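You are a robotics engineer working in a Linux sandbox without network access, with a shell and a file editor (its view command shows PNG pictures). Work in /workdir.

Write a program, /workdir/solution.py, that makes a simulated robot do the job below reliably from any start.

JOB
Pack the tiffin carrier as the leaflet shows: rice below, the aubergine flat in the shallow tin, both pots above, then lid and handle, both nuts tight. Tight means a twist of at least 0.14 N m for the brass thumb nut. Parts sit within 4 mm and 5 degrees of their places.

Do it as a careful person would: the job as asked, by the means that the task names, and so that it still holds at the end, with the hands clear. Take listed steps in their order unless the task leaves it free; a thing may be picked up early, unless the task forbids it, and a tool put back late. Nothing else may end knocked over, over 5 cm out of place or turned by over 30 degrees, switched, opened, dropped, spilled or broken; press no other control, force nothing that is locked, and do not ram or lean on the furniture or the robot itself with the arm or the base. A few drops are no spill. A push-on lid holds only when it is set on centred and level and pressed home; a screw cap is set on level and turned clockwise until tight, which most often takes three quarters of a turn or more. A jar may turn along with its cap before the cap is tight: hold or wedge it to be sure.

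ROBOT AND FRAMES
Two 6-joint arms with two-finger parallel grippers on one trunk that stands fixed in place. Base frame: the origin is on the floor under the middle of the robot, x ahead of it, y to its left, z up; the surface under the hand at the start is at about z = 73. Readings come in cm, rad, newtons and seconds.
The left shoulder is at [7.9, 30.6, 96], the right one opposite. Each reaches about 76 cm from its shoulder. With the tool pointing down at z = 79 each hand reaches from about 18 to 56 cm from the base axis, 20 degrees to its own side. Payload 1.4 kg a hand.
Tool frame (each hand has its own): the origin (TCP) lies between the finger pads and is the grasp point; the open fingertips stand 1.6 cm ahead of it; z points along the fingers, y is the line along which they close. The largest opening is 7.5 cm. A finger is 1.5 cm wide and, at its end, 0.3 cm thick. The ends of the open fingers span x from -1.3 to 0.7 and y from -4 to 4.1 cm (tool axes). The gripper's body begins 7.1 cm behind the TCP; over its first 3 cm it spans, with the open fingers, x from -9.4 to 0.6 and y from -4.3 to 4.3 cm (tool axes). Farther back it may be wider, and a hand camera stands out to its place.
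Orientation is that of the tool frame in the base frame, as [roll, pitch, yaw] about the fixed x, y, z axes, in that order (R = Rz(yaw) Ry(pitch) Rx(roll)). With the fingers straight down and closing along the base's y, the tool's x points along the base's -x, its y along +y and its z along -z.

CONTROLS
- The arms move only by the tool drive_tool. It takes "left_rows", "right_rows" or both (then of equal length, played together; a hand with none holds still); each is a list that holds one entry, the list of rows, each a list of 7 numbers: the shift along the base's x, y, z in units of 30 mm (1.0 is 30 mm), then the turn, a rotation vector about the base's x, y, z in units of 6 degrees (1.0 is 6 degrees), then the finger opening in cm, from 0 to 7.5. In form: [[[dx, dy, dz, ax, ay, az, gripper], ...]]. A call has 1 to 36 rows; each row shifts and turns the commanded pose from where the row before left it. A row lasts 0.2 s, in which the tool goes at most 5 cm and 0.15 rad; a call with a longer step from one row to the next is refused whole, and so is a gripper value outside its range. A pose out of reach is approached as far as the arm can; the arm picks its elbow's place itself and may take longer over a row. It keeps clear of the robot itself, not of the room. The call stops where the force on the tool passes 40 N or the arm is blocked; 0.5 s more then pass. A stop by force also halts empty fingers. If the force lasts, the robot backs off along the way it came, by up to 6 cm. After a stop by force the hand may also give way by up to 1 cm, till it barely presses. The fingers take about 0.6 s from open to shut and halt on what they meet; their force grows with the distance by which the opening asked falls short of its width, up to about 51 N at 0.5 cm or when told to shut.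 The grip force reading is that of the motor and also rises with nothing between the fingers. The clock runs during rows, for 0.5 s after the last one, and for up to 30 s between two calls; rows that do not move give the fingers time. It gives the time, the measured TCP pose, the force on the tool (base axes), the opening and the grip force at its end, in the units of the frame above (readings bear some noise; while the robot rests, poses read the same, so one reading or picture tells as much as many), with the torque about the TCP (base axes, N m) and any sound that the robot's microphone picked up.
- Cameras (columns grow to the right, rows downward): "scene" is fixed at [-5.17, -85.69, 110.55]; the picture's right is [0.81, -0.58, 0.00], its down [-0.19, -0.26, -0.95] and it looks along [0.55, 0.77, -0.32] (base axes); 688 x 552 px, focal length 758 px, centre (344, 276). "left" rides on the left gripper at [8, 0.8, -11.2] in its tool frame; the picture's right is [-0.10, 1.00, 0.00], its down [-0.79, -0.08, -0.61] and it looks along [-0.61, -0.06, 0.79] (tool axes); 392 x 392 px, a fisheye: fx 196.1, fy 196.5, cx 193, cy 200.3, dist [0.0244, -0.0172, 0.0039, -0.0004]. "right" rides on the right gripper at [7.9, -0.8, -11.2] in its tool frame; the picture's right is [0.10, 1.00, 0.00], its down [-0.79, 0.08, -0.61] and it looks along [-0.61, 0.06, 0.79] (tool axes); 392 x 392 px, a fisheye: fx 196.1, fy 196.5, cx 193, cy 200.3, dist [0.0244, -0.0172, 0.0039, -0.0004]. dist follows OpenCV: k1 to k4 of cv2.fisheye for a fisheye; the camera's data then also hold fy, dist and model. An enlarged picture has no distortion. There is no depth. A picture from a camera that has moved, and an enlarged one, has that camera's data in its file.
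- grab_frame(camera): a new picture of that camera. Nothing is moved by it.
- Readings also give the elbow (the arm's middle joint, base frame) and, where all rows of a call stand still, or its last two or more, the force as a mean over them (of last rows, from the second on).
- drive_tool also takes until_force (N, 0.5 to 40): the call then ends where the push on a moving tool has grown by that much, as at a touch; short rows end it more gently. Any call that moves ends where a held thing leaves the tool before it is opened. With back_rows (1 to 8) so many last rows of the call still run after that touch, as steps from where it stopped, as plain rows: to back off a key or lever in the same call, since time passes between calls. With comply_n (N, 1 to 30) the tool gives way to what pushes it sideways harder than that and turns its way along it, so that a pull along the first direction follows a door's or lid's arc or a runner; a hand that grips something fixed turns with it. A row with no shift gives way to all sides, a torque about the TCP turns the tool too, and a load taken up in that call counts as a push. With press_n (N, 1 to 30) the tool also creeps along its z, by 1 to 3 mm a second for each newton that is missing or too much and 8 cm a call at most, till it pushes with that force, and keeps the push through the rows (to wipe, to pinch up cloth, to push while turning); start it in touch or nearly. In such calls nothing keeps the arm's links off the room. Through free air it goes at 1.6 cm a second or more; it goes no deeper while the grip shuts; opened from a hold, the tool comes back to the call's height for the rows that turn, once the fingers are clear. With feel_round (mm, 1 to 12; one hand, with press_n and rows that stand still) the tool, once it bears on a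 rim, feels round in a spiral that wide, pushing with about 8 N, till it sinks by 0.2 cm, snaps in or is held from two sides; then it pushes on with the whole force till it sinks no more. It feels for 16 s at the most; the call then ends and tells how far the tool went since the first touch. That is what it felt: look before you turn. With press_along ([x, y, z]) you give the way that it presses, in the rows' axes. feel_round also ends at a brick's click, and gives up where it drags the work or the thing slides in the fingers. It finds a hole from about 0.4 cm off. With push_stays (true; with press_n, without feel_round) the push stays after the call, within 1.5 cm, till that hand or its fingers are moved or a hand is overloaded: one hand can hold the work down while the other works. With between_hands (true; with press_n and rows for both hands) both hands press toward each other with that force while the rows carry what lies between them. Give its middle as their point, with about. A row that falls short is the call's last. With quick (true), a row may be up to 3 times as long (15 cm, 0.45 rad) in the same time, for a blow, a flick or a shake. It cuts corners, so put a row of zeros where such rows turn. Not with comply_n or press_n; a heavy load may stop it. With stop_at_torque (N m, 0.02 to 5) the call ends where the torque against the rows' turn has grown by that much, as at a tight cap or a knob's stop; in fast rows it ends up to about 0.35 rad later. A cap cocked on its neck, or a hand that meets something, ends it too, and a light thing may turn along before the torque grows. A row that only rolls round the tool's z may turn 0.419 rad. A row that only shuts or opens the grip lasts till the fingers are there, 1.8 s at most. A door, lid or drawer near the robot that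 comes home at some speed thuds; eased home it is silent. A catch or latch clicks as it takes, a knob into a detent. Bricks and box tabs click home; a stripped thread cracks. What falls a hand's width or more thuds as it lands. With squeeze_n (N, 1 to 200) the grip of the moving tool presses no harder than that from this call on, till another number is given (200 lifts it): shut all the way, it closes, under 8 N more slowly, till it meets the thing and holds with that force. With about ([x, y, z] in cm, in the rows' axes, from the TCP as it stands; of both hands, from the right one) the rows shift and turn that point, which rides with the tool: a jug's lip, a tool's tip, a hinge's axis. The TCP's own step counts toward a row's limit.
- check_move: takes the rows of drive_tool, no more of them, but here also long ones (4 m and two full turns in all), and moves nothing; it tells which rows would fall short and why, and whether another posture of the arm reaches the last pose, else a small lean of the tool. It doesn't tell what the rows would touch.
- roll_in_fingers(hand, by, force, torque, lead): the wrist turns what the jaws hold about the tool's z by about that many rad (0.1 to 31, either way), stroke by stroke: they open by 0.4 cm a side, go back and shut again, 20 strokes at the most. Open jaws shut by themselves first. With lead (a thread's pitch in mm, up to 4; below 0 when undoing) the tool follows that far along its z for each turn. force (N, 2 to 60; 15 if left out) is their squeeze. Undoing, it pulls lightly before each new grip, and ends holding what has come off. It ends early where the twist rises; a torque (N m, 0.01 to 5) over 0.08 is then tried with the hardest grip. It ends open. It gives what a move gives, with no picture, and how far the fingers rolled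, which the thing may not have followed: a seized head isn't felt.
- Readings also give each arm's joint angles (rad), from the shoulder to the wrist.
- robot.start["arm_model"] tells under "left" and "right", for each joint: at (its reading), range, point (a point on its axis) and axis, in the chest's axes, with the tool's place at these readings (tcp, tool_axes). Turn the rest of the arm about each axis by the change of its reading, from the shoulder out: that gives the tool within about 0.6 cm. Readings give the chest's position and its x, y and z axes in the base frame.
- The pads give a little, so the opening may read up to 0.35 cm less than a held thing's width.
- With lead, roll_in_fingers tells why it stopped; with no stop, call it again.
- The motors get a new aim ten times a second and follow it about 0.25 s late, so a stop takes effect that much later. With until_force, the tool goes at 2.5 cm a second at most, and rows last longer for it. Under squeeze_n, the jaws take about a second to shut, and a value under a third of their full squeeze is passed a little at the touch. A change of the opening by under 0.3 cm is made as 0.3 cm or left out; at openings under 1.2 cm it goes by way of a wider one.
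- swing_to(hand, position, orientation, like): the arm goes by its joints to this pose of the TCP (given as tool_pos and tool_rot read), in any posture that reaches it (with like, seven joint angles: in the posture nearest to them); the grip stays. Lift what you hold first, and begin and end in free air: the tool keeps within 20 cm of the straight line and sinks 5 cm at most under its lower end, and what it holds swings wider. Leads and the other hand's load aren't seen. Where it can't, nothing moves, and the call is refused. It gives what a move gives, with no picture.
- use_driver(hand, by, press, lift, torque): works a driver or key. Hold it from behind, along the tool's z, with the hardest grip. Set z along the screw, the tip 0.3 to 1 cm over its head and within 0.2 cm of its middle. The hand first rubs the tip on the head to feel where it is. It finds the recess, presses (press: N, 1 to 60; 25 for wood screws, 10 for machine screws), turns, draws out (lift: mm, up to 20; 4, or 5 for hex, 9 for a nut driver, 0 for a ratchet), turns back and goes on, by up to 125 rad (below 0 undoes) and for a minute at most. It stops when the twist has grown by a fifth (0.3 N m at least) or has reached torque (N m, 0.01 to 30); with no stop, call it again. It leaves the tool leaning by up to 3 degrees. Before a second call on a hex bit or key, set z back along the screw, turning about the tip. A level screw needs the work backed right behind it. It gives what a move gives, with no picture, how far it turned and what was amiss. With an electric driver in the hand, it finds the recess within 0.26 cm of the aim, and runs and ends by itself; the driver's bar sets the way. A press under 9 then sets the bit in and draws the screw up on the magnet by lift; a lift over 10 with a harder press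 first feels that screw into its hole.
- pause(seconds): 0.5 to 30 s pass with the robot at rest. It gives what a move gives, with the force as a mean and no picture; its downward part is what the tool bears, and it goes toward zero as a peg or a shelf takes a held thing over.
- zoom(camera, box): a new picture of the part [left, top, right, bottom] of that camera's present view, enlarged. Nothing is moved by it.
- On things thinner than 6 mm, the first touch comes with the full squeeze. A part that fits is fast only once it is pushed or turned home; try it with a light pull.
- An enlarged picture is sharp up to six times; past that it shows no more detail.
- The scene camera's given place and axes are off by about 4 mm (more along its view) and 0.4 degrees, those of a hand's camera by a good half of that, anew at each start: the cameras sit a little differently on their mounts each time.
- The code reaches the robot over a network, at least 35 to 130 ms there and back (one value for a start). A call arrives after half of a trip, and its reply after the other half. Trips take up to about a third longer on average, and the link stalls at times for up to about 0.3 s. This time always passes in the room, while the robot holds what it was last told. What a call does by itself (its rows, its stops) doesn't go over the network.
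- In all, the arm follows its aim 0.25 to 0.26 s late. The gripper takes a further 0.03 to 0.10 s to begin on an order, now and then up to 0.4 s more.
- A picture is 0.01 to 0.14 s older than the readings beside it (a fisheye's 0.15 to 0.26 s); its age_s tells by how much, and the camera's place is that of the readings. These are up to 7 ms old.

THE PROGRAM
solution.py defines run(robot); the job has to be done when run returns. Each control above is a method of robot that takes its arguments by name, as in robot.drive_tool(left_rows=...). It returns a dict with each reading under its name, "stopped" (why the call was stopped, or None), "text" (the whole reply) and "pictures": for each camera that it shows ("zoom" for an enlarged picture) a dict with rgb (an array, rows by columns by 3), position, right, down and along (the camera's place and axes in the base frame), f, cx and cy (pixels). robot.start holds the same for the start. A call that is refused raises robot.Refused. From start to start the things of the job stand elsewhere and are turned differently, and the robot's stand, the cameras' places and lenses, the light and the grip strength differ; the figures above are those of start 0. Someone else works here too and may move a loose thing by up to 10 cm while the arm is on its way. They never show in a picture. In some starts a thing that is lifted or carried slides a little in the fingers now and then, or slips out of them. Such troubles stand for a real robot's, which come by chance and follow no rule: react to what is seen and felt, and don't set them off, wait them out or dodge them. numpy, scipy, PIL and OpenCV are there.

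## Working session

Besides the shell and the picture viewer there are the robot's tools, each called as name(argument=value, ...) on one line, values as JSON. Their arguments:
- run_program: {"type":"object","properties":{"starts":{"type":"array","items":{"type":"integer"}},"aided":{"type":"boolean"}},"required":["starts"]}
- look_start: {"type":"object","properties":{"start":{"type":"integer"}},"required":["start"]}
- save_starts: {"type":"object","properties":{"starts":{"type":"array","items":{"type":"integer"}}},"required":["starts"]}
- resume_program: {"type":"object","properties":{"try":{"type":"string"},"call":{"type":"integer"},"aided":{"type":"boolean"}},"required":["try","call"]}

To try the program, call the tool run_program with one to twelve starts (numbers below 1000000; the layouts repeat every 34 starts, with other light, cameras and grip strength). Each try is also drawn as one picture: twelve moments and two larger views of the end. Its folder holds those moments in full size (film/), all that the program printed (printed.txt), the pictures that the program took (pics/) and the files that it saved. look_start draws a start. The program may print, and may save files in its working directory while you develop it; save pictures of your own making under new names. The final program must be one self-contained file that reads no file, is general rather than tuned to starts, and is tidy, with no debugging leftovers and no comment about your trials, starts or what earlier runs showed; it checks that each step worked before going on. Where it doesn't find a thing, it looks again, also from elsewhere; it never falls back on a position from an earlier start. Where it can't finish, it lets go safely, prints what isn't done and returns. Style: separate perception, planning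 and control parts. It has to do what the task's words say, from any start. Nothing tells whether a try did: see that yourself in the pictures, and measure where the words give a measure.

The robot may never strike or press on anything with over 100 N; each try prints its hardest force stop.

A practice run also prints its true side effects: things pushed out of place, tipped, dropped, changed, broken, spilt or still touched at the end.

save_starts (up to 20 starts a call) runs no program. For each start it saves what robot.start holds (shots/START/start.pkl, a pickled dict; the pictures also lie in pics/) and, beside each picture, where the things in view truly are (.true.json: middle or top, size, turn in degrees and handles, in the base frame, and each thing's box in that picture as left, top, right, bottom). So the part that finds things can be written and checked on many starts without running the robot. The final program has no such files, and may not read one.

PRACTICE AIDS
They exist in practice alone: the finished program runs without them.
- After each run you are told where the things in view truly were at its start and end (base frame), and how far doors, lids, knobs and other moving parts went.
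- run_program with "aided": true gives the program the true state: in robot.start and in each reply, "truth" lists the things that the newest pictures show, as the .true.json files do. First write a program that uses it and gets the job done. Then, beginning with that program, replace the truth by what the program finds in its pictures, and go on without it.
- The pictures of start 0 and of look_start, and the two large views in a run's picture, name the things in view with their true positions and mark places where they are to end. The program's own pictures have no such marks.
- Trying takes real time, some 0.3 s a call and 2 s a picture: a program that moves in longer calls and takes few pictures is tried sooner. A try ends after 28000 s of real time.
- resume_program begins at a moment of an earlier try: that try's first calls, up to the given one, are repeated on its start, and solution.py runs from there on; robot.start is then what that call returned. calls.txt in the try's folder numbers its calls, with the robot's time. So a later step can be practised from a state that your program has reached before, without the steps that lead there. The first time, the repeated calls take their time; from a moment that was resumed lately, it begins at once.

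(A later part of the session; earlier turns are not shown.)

View /workdir/pics/m.jpg

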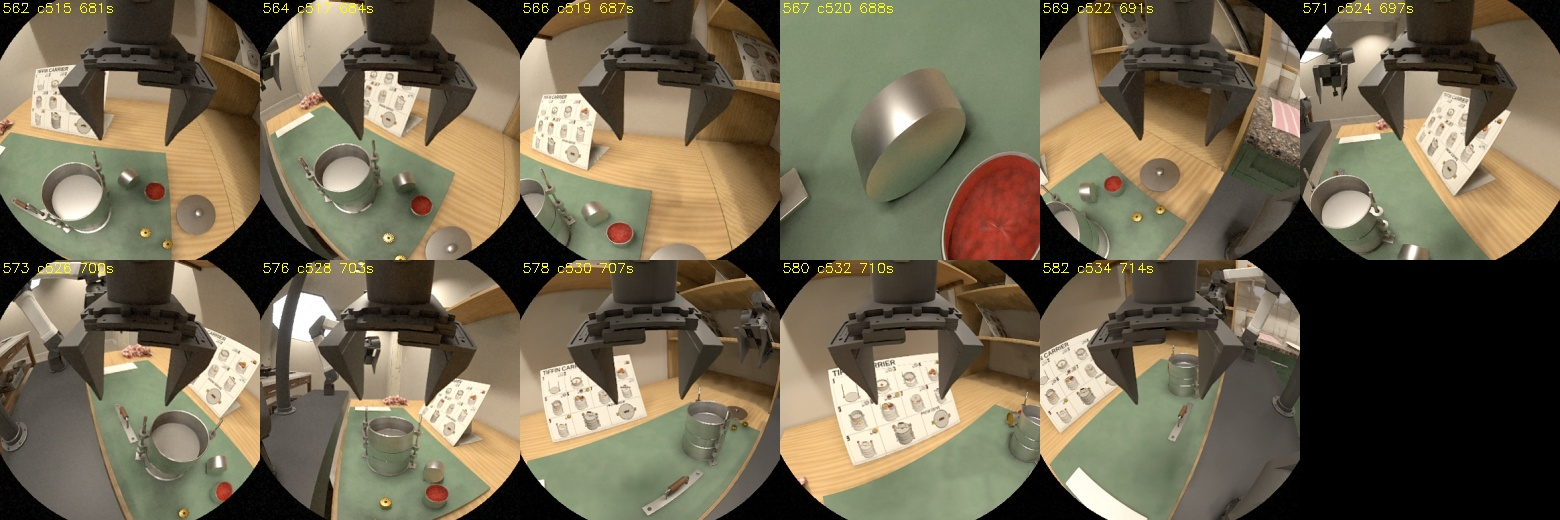

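```bash
cd /workdir; wc -l src/*.py; cat src/34_eye.py
```

```text
   234 src/10_geometry.py
   199 src/20_shapes.py
   342 src/30_fit.py
   220 src/32_estimate.py
   320 src/34_eye.py
    55 src/40_kinematics.py
   139 src/42_grips.py
   350 src/44_plan.py
   132 src/50_arm.py
   239 src/52_handling.py
   289 src/60_job.py
   116 src/90_dev.py
  2635 total
# =============================================================================
# Perception: finding and following the things with a hand's camera
# =============================================================================

CELL = 0.3  # cm per cell of a view from above
SLIPS = (0.35, 1.0)  # cm
PROMISING = {CHUTNEY_POT: 0.85, BAR: 0.52}  # merit of a sighting that is worth a closer look
HANDICAPS = {ROUND: 0.15, NUT: 0.25}


def from_above(view, camera, layers, xs, ys, height):
    """A picture's layers laid on a level plane, and which cells the picture shows."""
    grid = np.dstack([*np.meshgrid(xs, ys), np.full((len(ys), len(xs)), height)])
    pixels, shown = view.project(carry(inverse(camera), grid))
    return sample(layers, pixels), shown


def gathered(layer, points, weights):
    """For each cell, the weighted mean of a layer at some points around it."""
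    cells = np.round(points[:, :2] / CELL).astype(int)
    half = abs(cells).max()
    kernel = np.zeros((2 * half + 1, 2 * half + 1), np.float32)
    np.add.at(kernel, (half + cells[:, 1], half + cells[:, 0]), weights / len(points))
    return cv2.filter2D(layer, -1, kernel, borderType=cv2.BORDER_CONSTANT)


def sightings(view, camera, shape, floor, xs, ys, stance=np.eye(4)):
    """Places where a picture seems to show a shape, upright or in some other stance, as (score, pose)."""
    face, level = carry(stance, shape.face), carry(stance, shape.face[0] * EZ)[2]
    layers = np.dstack([view.paint(shape.paint), view.tones(None)])
    layers, shown = from_above(view, camera, layers, xs, ys, floor + level)
    strength, facing = gradients(np.ascontiguousarray(layers[..., 1:]))
    strength = shown * ramp(strength, FAINT_EDGE, 2 * CLEAR_EDGE)
    cosine, sine, paint = strength * np.cos(2 * facing), strength * np.sin(2 * facing), shown * layers[..., 0]
    points, tangents, _ = shape.outline(1000 * stance[2, :3])
    points, tangents = carry(stance, points), tangents @ stance[:3, :3].T
    keep = (abs(points[:, 2] - level) < 0.5) & (abs(tangents[:, 2]) < 0.5)
    across = np.arctan2(tangents[keep, 0], -tangents[keep, 1])
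    yaws = np.arange(0, 360 if tilt_of(stance) else 180, 5) * DEG if shape.symmetry else [0.0]
    scores = []
    for yaw in yaws:
        turn = rot(EZ * yaw).T
        scores.append(gathered(cosine, points[keep] @ turn, np.cos(2 * (across + yaw)))
                      + gathered(sine, points[keep] @ turn, np.sin(2 * (across + yaw)))
                      + (0.5 if shape.paint in COLOURED else 0.2) * gathered(paint, face @ turn, 1.0))
    best, found = np.max(scores, axis=0), []
    for _ in range(8):
        row, column = np.unravel_index(best.argmax(), best.shape)
        if best[row, column] > 0.42:
            yaw = yaws[np.argmax([score[row, column] for score in scores])]
            found.append((best[row, column], upright(xs[column], ys[row], floor, yaw) @ stance))
        cv2.circle(best, (int(column), int(row)), int(max(shape.radius, 2.2) / CELL), 0, -1)
    return found


def face_poses(view, shape, pixel):
    """The two poses in the camera's frame in which a shape's round top covers the patch of its paint at a pixel."""
    patches = cv2.findContours((view.paint(shape.paint) > 0.6).astype(np.uint8),
                               cv2.RETR_EXTERNAL, cv2.CHAIN_APPROX_NONE)[0]
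    patches = [cv2.convexHull(patch) for patch in patches if len(patch) > 60]
    patch = max(patches, key=lambda patch: cv2.pointPolygonTest(patch, pixel.tolist(), True), default=None)
    if patch is None or cv2.contourArea(patch) < 100:
        return []
    moments = cv2.moments(patch)
    middle = (np.array([moments['m10'], moments['m01']]) / moments['m00'] - view.centre) / view.focal
    size = np.array([[moments['mu20'], moments['mu11']], [moments['mu11'], moments['mu02']]]) / moments['m00']
    offset = np.c_[np.eye(2), -middle] * view.focal[:, None]
    # The rays through the patch's border form a cone, which two families of planes cut in circles.
    (low, mid, high), axes = np.linalg.eigh(offset.T @ np.linalg.inv(4 * size) @ offset - np.outer(EZ, EZ))
    ahead = axes[:, 0] * np.sign(axes[2, 0]) * np.sqrt((mid - low) / (high - low))
    across = axes[:, 2] * np.sqrt((high - mid) / (high - low))
    scale = (shape.solids[0].bore or shape.solids[0].radius) / np.sqrt(-low * high)
    return [pose(scale * (high * ahead + end * low * across), tipping(-ahead - end * across)) @ pose(-EZ * shape.height)
            for end in ENDS]


def pivoting(body, angle, rolls=True):
    """The covariance of the pose of a held thing that has turned between the pads by about so many degrees."""
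    pinch, roll = adjoint(inverse(body.local) @ pose(0.7 * EZ))[:, 4], np.r_[BAR_GRIP * EY, EX]
    return (angle * DEG) ** 2 * (np.outer(pinch, pinch) + 3 * np.outer(roll, roll) * (rolls and body.shape is BAR))


def slippage(body, way):
    """The covariance of the pose of a thing that has slid or tipped by about some way."""
    shape, angle = body.shape, way / np.hypot(body.shape.radius, 2) / DEG
    if isinstance(body.parent, Hand):
        slide = way / 2 if shape is BAR else way
        return shape.spread(slide, slide, angle, angle) + pivoting(body, 1.5 * angle)
    if shape is BAR and tilt_of(body.pose) > TOPPLED:
        return shape.spread(way, way / 5, angle / 5, angle, body.pose)
    return shape.spread(way, way, angle, angle)


class Eye:
    """The camera of one hand. All that it sees goes into the estimate."""

    def __init__(self, robot, estimate, hand):
        self.robot, self.estimate, self.hand = robot, estimate, hand
        self.gains = np.ones(3)
        self.view = View(robot.start['pictures'][hand.side])
        hand.mount = inverse(hand.reading) @ self.view.reading
        self.camera = estimate.add('camera')
        estimate.put(self.camera, hand.mount, spread_of(0.2, 0.45, 0.3, 0.3), hand)

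    def develop(self, picture):
        view = View(picture, self.gains)
        self.estimate.hand_moved(self.hand, view.reading @ inverse(self.hand.mount))
        return view

    def snap(self):
        side = self.hand.side
        self.view = self.develop(self.robot.grab_frame(camera=side)['pictures'][side])
        return self.view

    def close_up(self, centre, radius):
        """An enlarged picture of the ball about a point."""
        towards = carry(inverse(self.camera.pose), centre)
        rim = unit(carry(pose(towards, tipping(towards)), ring(radius, 0, 16)))
        wanted = rim[:, :2] / rim[:, 2:].clip(0.5)
        low, high = wanted.min(0), wanted.max(0)
        pixel, half = self.view.project(np.r_[(low + high) / 2, 1])[0], 30.0
        # The enlarged picture is flat, and spans the corners of the box that is asked for.
        for _ in range(12):
            corners = self.view.rays(pixel + half * np.array(list(itertools.product(ENDS, ENDS))))
            corners = corners[:, :2] / corners[:, 2:].clip(0.2)
            scale = half / np.ptp(corners, axis=0).max()
            pixel = pixel + scale * (low + high - corners.min(0) - corners.max(0)) / 2
            half = max(33.0, (half + scale * (high - low).max()) / 2)
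        half = min(half, self.view.size.min() / 2)
        pixel = pixel.clip(half, self.view.size - half)
        area = np.r_[pixel - half, pixel + half].round().astype(int).tolist()
        return self.develop(self.robot.zoom(camera=self.hand.side, box=area)['pictures']['zoom'])

    def fit(self, view, shape, place, spread, item=None):
        return Fit(view, shape, inverse(self.camera.pose) @ place, spread,
                   self.estimate.screens(self.camera, shape, place, item))

    def track(self, view, item, doubts=()):
        """Fits a thing or the hand where it is expected, and takes in a good fit.

        `doubts` are covariances of ways in which it may have moved; one is believed if it fits far better.
        """
        spread, moved = self.estimate.spread(item, self.camera), None
        fit = self.fit(view, item.shape, item.pose, spread, item)
        for doubt in doubts:
            if fit.share > 0.3 and not (fit.good and fit.quality > 0.8):
                wider = self.fit(view, item.shape, item.pose, spread + doubt, item)
                if wider.good and wider.quality > 0.5 and wider.merit > fit.merit + 0.05 + 3 * item.shape.roughness:
                    fit, moved = wider, doubt
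        if moved is not None:
            self.estimate.loosen(item, moved)
        if fit.good:
            self.estimate.absorb(self.camera, item, fit)
        return fit

    def look(self):
        """Takes a picture and follows what is large enough in it; gives the fits by thing."""
        view = self.snap()
        sizes = {body: body.shape.extent / np.linalg.norm(body.centre - self.camera.pose[:3, 3])
                 for body in self.estimate.things}
        return {body: self.track(view, body) for body in sorted(sizes, key=sizes.get, reverse=True)
                if sizes[body] > 0.07}

    def examine(self, body):
        view = self.close_up(body.centre, body.shape.extent + 2)
        if body.shape is NUT and body.touched:  # from afar, it hardly shows which way up it has fallen
            flipped, spread = body.pose @ pose(EZ * NUT.height, rot(EX * np.pi)), NUT.spread(0.35, 0.3, 4, 0)
            same, other = (self.fit(view, NUT, place, spread, body) for place in (body.pose, flipped))
            if other.convincing and other.merit > same.merit + 0.14:
                self.estimate.put(body, flipped, spread)
        return self.track(view, body, [slippage(body, way) for way in SLIPS])

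    def find_board(self):
        """Places the board on the green of the last picture."""
        xs, ys = np.arange(0.0, 100), np.arange(-80.0, 80)
        green, shown = from_above(self.view, self.camera.pose, self.view.paint('board'), xs, ys, BOARD_Z)
        cover = cv2.boxFilter(shown * (green - 0.3), -1, (2 * BOARD_HALF).astype(int).tolist())
        row, column = np.unravel_index(cover.argmax(), cover.shape)
        board = self.estimate.board
        self.estimate.put(board, upright(xs[column], ys[row], TABLE_Z), spread_of(2.5, 0.02, 0.02, 3))
        board.known = self.track(self.view, board).good

    def find_platter(self):
        platter = self.estimate.platter
        for _, place in [] if platter.known else self.leads(PLATTER)[:1]:
            fit = self.fit(self.view, PLATTER, place, PLATTER.spread(0.4, 0.6, 2, 3))
            if fit.convincing and fit.quality > 0.75 and fit.share > 0.45:
                self.estimate.put(platter, place, PLATTER.spread(2, 0.02, 0.05, 5))
                self.estimate.absorb(self.camera, platter, fit)
                for body in self.estimate.things:
                    if body.shape not in FIXED and PLATTER.distance(carry(inverse(place), body.pose[:3, 3])) < 1.5:
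                        body.known = False

    def calibrate(self):
        """Learns the camera's colour cast from the board and its mount from the fingers."""
        green = self.view.smooth[self.view.paint('green') > 0.5]
        if len(green) > 2000:
            self.gains *= BOARD_COLOUR / np.median(green / green[:, 1:2], axis=0)
        self.track(self.view, self.hand)

    def leads(self, shape, touched=False):
        """Sightings of a shape on and round the board, and of a small one also on what stands high."""
        xs, ys = (np.arange(middle - half - 18, middle + half + 18, CELL)
                  for middle, half in zip(self.estimate.board.pose[:2, 3], BOARD_HALF))
        areas = [(BOARD_Z, xs[xs > STAND_X + shape.radius / 2 - 3], ys[abs(ys - self.camera.pose[1, 3]) < 40])]
        areas += [(body.pose[2, 3] + body.shape.floor, *body.pose[:2, 3:] + np.arange(-9, 9, CELL))
                  for body in self.estimate.things if shape.paint in COLOURED and (body.shape.floor or 0) > 2]
        areas += [(*areas[0], FALLEN_BAR)] * (shape is BAR and touched)
        into = inverse(self.estimate.board.pose)
        return [(score, place) for area in areas
                for score, place in sightings(self.view, self.camera.pose, shape, *area)
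                if FURNITURE.distance(carry(into @ place, shape.middle)) > 0]

    def sight_line(self, shape, place):
        return carry(place, shape.face[0] * EZ) - self.camera.pose[:3, 3]

    def recognise(self, view, shape, place, touched):
        """Fits of a shape near a sighting, as (merit, fit, the pose that was supposed, its covariance).

        Small things may lean on an edge; what has been touched may have tumbled.
        """
        ray = self.sight_line(shape, place)
        face, ray = self.camera.pose[:3, 3] + ray, ray / ray[2]
        shift = adjoint(inverse(place) @ self.camera.pose)
        doubt = np.diag(shift @ self.estimate.spread(self.camera) @ shift.T)

        def attempt(guess, across, tilt, up):
            spread = shape.spread(across, 0.1, np.hypot(tilt, doubt[3:5].max() ** 0.5 / DEG), 3, place)
            along = ray @ guess[:3, :3]
            spread[:3, :3] += (up ** 2 + doubt[2]) * np.outer(along, along)
            return self.fit(view, shape, guess, spread)

        found, sure, foot = [], False, carry(place, shape.skin())[:, 2].min()
        for height in np.unique(self.estimate.floor(face + disc(2.5, 0))):
            flat = pose(place[:3, 3] + ray * (height - foot), place[:3, :3])
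            under, around = (self.estimate.floor(carry(flat, ring(0.4 * shape.radius + more, 0, 8)))
                             for more in (0, 0.6))
            if under.max() == height:
                fit, level = attempt(flat, 0.4, 0.5, 0.1), np.ptp(around) == 0 or shape.paint not in COLOURED
                spread = shape.spread(2, *((0.02, 0.05) if level else (0.2, 5)), 5, place)
                found.append((fit.merit + 0.05, fit, flat, spread))
                sure |= under.min() > TABLE_Z and under.min() == height and fit.quality > (0.75 if touched else 0.6)
        if (shape.paint in COLOURED or touched and not tilt_of(place)) and not sure or shape is NUT and touched:
            axes = [EZ, *(ring(0.5, 0.87, 6) if shape.paint in COLOURED else ring(0.24, 0.97, 6))]
            if shape is NUT or shape is ROUND and touched:
                axes += [*ring(1, 0, 8), *[-EZ] * (shape is NUT and touched)]
            depth = shape.height / 2 if shape is NUT else shape.face[0, 2]
            guesses = [pose(face - axis * depth, tipping(axis) @ place[:3, :3]) for axis in axes]
            fits = [attempt(guess, 0.4, *((11, 0.8) if shape.paint in COLOURED else (6, 1.5))) for guess in guesses]
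            if shape.paint in FOODS:
                pixel = view.project(carry(inverse(self.camera.pose), face))[0]
                guesses = [self.camera.pose @ guess for guess in face_poses(view, shape, pixel)]
                fits += [attempt(guess, 0.1, 3, 0.6) for guess in guesses
                         if tilt_of(guess) < 50 * DEG and gap(guess, place)[0] < 5]
            for fit in fits:
                leaning = self.camera.pose @ fit.pose
                skin = carry(leaning, shape.skin())
                if TABLE_Z - 1.9 < skin[:, 2].min() < self.estimate.floor(skin).max() + (5 if touched else 1.9):
                    found.append((fit.merit - 0.04 * (1 - leaning[2, 2]), fit, leaning, shape.spread(1, 1, 11, 5)))
        return found

    def find_again(self, body):
        """Seeks the loaded frame round the place where it was. Its top does not show how it is turned."""
        shape, old = body.shape, body.pose
        for part in self.estimate.bodies:
            if part.parent is body:
                shape = shape.joined(part.shape, part.local)
        tops = sightings(self.view, self.camera.pose, shape, old[2, 3], *old[:2, 3:] + np.arange(-21, 21, CELL))
        spread = shape.spread(1, 0.3, 1, 8)
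        sweeps = [[self.fit(self.view, shape, pose(place[:3, 3], old[:3, :3]) @ turned(yaw * DEG), spread)
                   for yaw in range(-80, 81, 20)] for _, place in [(0, old), *tops[:3]]]
        fit, sweep = max(((fit, sweep) for sweep in sweeps for fit in sweep),
                         key=lambda pair: (pair[0].quality + 0.5 * pair[0].at_rods) * (pair[0].share > 0.5))
        by_chance = np.median([other.at_rods for other in sweep])
        if fit.good and fit.share > 0.5 and fit.at_rods > max(0.35, by_chance + 0.15):
            self.estimate.put(body, levelled(self.camera.pose @ fit.pose, old[2, 3]), shape.spread(1, 0.02, 0.05, 5))
            self.estimate.absorb(self.camera, body, fit)

    def discover(self):
        """Searches the last picture for the things whose places are not known."""
        estimate = self.estimate
        self.find_platter()
        for body in estimate.missing:
            if body.loaded:
                self.find_again(body)
        shapes = {body.shape: body.touched for body in estimate.missing if body.shape not in FIXED and not body.loaded}
        leads = [(score, shape, place) for shape in shapes for score, place in self.leads(shape, shapes[shape])]
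        leads = [lead[1:] for lead in sorted(leads, key=lambda lead: -lead[0] - 0.03 * lead[1].radius)]

        def aside(one, other):
            return np.linalg.norm(np.cross(self.sight_line(*one), unit(self.sight_line(*other))))

        for lead in leads:
            shape, place = lead
            wanted = {body.shape: body for body in estimate.missing}
            if shape not in wanted or any(
                    aside(lead, (body.shape, body.pose)) < body.shape.face[:, 1].max() + 0.5
                    for body in estimate.things
                    if body.shape not in FIXED and not (body.shape.floor and shape.paint in COLOURED)):
                continue
            askew = shape.paint in COLOURED or wanted[shape].touched
            rough = self.fit(self.view, shape, place, shape.spread(0.4, *((0.9, 6) if askew else (0.6, 2)), 3))
            if rough.share < 0.7 or rough.merit < PROMISING.get(shape, 0.6 if askew else 0.7):
                continue
            close = self.close_up(carry(place, shape.middle), shape.extent + 1.5)
            rivals = [rival for rival in leads if aside(lead, rival) < 1.5 and rival[0].radius > 0.7 * shape.radius]
            if shape in HANDICAPS and DAL_POT not in dict(rivals):
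                rivals.append((DAL_POT, place))
            found = [result for rival in rivals if rival[0] in wanted
                     for result in self.recognise(close, *rival, wanted[rival[0]].touched)]
            if not found:
                continue
            # The dal in its pot may pass for a round, and a part of either for a nut, but not the other way round.
            _, fit, place, spread = max(found, key=lambda result: result[0] - HANDICAPS.get(result[1].shape, 0))
            middle = carry(self.camera.pose @ fit.pose, fit.shape.middle)
            if fit.convincing and fit.share > 0.6 and estimate.vacant(middle):
                estimate.put(wanted[fit.shape], place, spread)
                estimate.absorb(self.camera, wanted[fit.shape], fit)
```

```bash
cd /workdir; cat src/52_handling.py
```

```text
# =============================================================================
# Control: finding, picking up and setting down
# =============================================================================

SEARCH_SPOTS = [(0, 27), (0, -27), (0, 0), (-14, 42), (14, 42), (-14, -42), (14, -42),
                (-14, 14), (-14, -14), (14, 14), (14, -14)]  # in the board's frame


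class Handler:
    """The two arms at work on the things of the estimate."""

    def __init__(self, robot):
        self.estimate = Estimate()
        arms = [Arm(robot, self.estimate, side) for side in SIDES]
        self.arms = {arm.hand: arm for arm in arms}
        self.carrier = self.estimate.add('frame', FRAME)
        self.carrier_seen = True
        self.planner = Planner(self.estimate, self.carrier)

    def other(self, arm):
        return next(other for other in self.arms.values() if other is not arm)

    def nearest(self, point):
        return min(self.arms.values(), key=lambda arm: np.linalg.norm(arm.hand.linkage.base - point))

    def travel(self, arm, target):
        path = self.planner.route(arm.hand, target)
        if path is None:
            raise Setback('there is no clear way')
        arm.follow(path, CAREFUL if self.estimate.load(arm.hand) else FAST, rest=3)

    def rest(self, arm):
        distance, angle = gap(arm.hand.pose, self.planner.rests[arm.hand])
        if distance > 3 or angle > 0.15:
            self.travel(arm, self.planner.rests[arm.hand])
            arm.grip(OPEN)
            self.look(arm)

    def reach(self, arm, target):
        """Brings one hand to a pose, with the other one out of the way."""
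        self.rest(self.other(arm))
        self.travel(arm, target)

    def on_carrier(self, body):
        return body is not self.carrier and apart(body.pose, self.carrier.pose) < (9 if body.pose[2, 3] > 80 else 5)

    def lies_about(self, body):
        return body.parent is None and body.shape not in FIXED and not (body.loaded or self.on_carrier(body))

    def look(self, arm):
        """Follows all that a hand sees; what has gone from its place is sought in the same picture."""
        fits = arm.eye.look()
        self.seek(arm, [body for body, fit in fits.items()
                        if fit.share > 0.8 and not fit.good and self.lies_about(body)])
        return fits

    @staticmethod
    def seek(arm, bodies):
        """Searches a hand's last picture for some things. Gives those not found, which keep their places."""
        for body in bodies:
            body.known = False
        if bodies:
            arm.eye.discover()
        unseen = [body for body in bodies if not body.known]
        for body in unseen:
            body.known = True
        return unseen

    def get_bearings(self):
        """Each hand looks at the whole board, which tells it how its readings err."""
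        for arm in self.arms.values():
            start = arm.hand.pose
            arm.follow([raised(start, 100 - start[2, 3]), self.planner.rests[arm.hand]], FAST)
        for arm in self.arms.values():
            sign = SIDES[arm.side]
            for target in (hand_pose((32, 10 * sign, 100), 0, 0.15), hand_pose((40, 16 * sign, 99), -1.3 * sign, 0.1),
                           self.planner.rests[arm.hand]):
                self.travel(arm, target)
                arm.eye.look()
                arm.eye.calibrate()
                if not self.estimate.board.known:
                    arm.eye.find_board()
                else:
                    arm.eye.find_platter()
        if not self.estimate.board.known:
            raise Setback('the board was not found')
        return True

    def search(self, bodies, near=None):
        """Looks round, from one place after another, until some things are found."""
        targets = carry(self.estimate.board.pose, np.pad(SEARCH_SPOTS, ((0, 0), (0, 1)), constant_values=2))
        if near is not None:
            near = np.r_[near[:2], self.estimate.floor([near]) + 1]
            targets = sorted([near, *targets], key=lambda target: np.linalg.norm(target - near))
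        for rank in range(3):
            for target in targets:
                if not all(body.known for body in bodies):
                    self.look_out(target, rank)
            lost = {body.name for body in bodies if not body.known}
            if not lost:
                return
            if rank == 0:  # one thing may have been taken for another
                bodies = [*bodies, *filter(self.lies_about, self.estimate.things)]
                for body in bodies:
                    body.known = False
        raise Failure(f'not found: {", ".join(lost)}')

    def look_out(self, target, rank):
        """Searches round a point from the best place for that, or from one further down the list."""
        arm = self.nearest(target)
        for lookout in self.planner.lookouts(arm.hand, target)[rank:rank + 1]:
            with contextlib.suppress(Setback):
                self.reach(arm, lookout)
                arm.grip(OPEN)
                self.look(arm)
                arm.eye.discover()

    def confirm(self, arm, body):
        """Measures a loose thing afresh from close by."""
        self.estimate.loosen(body, body.shape.spread(0.3, 0.03, 0.2, 2, body.pose))
        overview = self.look(arm).get(body)
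        if overview and overview.share < 0.3:
            return
        if not arm.eye.examine(body).good and not (overview and overview.good):
            body.known = False
            raise Setback(f'the {body.name} is not where it was')

    def pick(self, body, move, lift=2.5):
        if not np.isfinite(move.cost):
            body.known = False  # it may have been misjudged
            raise Setback(f'no grip suits the {body.name}')
        arm, grip, grips = self.arms[move.hand], move.grip, GRIPS[body.kind]
        expected = body.pose @ grip
        body.failed_grips.append((arm.hand, expected))  # until it has held
        arm.grip(self.planner.opening(arm.hand, body, expected))
        self.reach(arm, backed(expected, APPROACH))
        for height in (APPROACH, grips.depth + 0.8):
            arm.settle(backed(body.pose @ grip, height), 0.5)
            self.confirm(arm, body)
            distance, angle = gap(expected, body.pose @ grip)
            if distance > 1.5 or angle > 0.2:
                body.failed_grips.pop()
                raise Setback(f'the {body.name} has moved')
        arm.settle(backed(body.pose @ grip, grips.depth + 0.5), 0.15)
        arm.approach(body.pose @ grip, SLOW)
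        body.touched = True
        blocked = arm.miss(body.pose @ grip, TCP)[0][2] < -1.0
        if blocked or all(arm.settle(body.pose @ grip, tolerance, tries=2) > 0.35 for tolerance in (0.08, 0.25)):
            raise Setback(f'the fingers did not get round the {body.name}')
        arm.grip(0.0, grips.squeeze)
        if not self.holds(arm, body):
            raise Setback(f'the fingers missed the {body.name}')
        body.failed_grips.pop()
        self.estimate.hand_over(body, arm.hand)
        self.estimate.loosen(body, body.shape.spread(0.15, 0.1, 1 if body.shape is NUT else 3, 3)
                             + pivoting(body, min(tilt_of(body.pose) / DEG / 3, 10)) * (body.shape is NUT))
        arm.follow([backed(arm.hand.pose, lift)], SLOW)

    @staticmethod
    def holds(arm, body):
        width = GRIPS[body.kind].width
        return max(width - 0.55, 0.12) < arm.hand.opening < width + 0.45

    def observe(self, arm, body):
        """Measures a thing against the carrier with both hands' cameras; tells whether they saw it."""
        carrier, loose = self.carrier, body.parent is not self.carrier
        self.estimate.loosen(body, loose * body.shape.spread(0.06, 0.06, 0.3 if body.shape is NUT else 0.7, 0.7))
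        self.estimate.loosen(carrier, spread_of(0.08, 0.005, 0.02, 0.4))
        near = body is not carrier and apart(body.pose, carrier.pose) < 12
        fits, seen = [fit for other, fit in arm.eye.look().items() if other is carrier], False
        for eye, margin in [(arm.eye, 2.0), (self.other(arm).eye, 3.0)][:1 + near]:
            view = eye.close_up(body.centre, body.shape.extent + margin)
            fits += [eye.track(view, part) for part in self.estimate.things
                     if carrier in (part, part.parent) and part is not body]
            doubts = [slippage(body, way) for way in SLIPS if loose and not seen]
            if seen and body.shape is BAR and body.parent is arm.hand:  # its own hand sees it end on
                doubts = [BAR.spread(0.15, 0.5, 1, 0.5) + pivoting(body, 6, rolls=False)]
            seen |= eye.track(view, body, doubts).good
        self.carrier_seen = not near or any(fit.good and fit.at_rods > 0.25 for fit in fits)
        return seen

    def release(self, arm, body, rise):
        """Lets go of a thing that stands, lifts the hand clear and looks at the result."""
        self.estimate.hand_over(body, None)
        arm.grip(self.planner.opening(arm.hand, body, arm.hand.pose))
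        arm.follow(backed(arm.hand.pose, np.linspace(0, rise, 6)), CAREFUL, rest=3)

    def set_down(self, arm, body, spot):
        """Stands a held thing on the board."""
        self.reach(arm, raised(spot, 2.0) @ inverse(body.local))
        self.observe(arm, body)
        arm.settle(raised(spot, 0.8) @ inverse(body.local), 0.25, body.local[:3, 3])
        arm.approach(raised(spot, -0.2) @ inverse(body.local), SLOW / 2, body.local[:3, 3])
        self.release(arm, body, APPROACH)
        if tilt_of(spot) > 5 * DEG:
            body.known = False
        else:
            self.estimate.put(body, levelled(body.pose, spot[2, 3]), body.shape.spread(0.5, 0.02, 0.05, 3))
            self.confirm(arm, body)

    def shift(self, body, move):
        """Takes a loose thing to another spot on the board."""
        self.pick(body, move)
        self.set_down(self.arms[move.hand], body, move.goal)

    def unload(self, arm, body):
        """Stands a held thing on the board, unless it has slipped out or is caught on the rods."""
        if not self.holds(arm, body):
            self.estimate.hand_over(body, None)
            body.known = False
            return
        self.observe(arm, body)
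        at_rods = body.shape in HOLES and self.on_carrier(body)
        try:
            self.set_down(arm, body, self.planner.refuge(arm.hand, body))
        except Stopped:
            if not (at_rods and body.parent and self.holds(arm, body)):
                raise
            self.release(arm, body, 3)
            body.known = self.carrier.known = False

    def recover(self):
        """After a setback: checks on the frame, sets down what is still held and frees the fingers."""
        carrier, lost = self.carrier, not self.carrier_seen
        jostled = carrier.loaded and any(apart(hand.pose, carrier.pose) < 10 for hand in self.arms)
        for arm in self.arms.values():
            if (lost or jostled) and not self.estimate.load(arm.hand):
                arm.eye.snap()
                lost &= bool(self.seek(arm, [carrier]))
        for arm in self.arms.values():
            if body := self.estimate.load(arm.hand):
                self.unload(arm, body)
            if arm.opening == 0:
                arm.grip(min(arm.hand.opening + 1.4, OPEN))
                arm.follow([backed(arm.hand.pose, 3)], SLOW)
        carrier.known &= not lost
        self.carrier_seen = True
```

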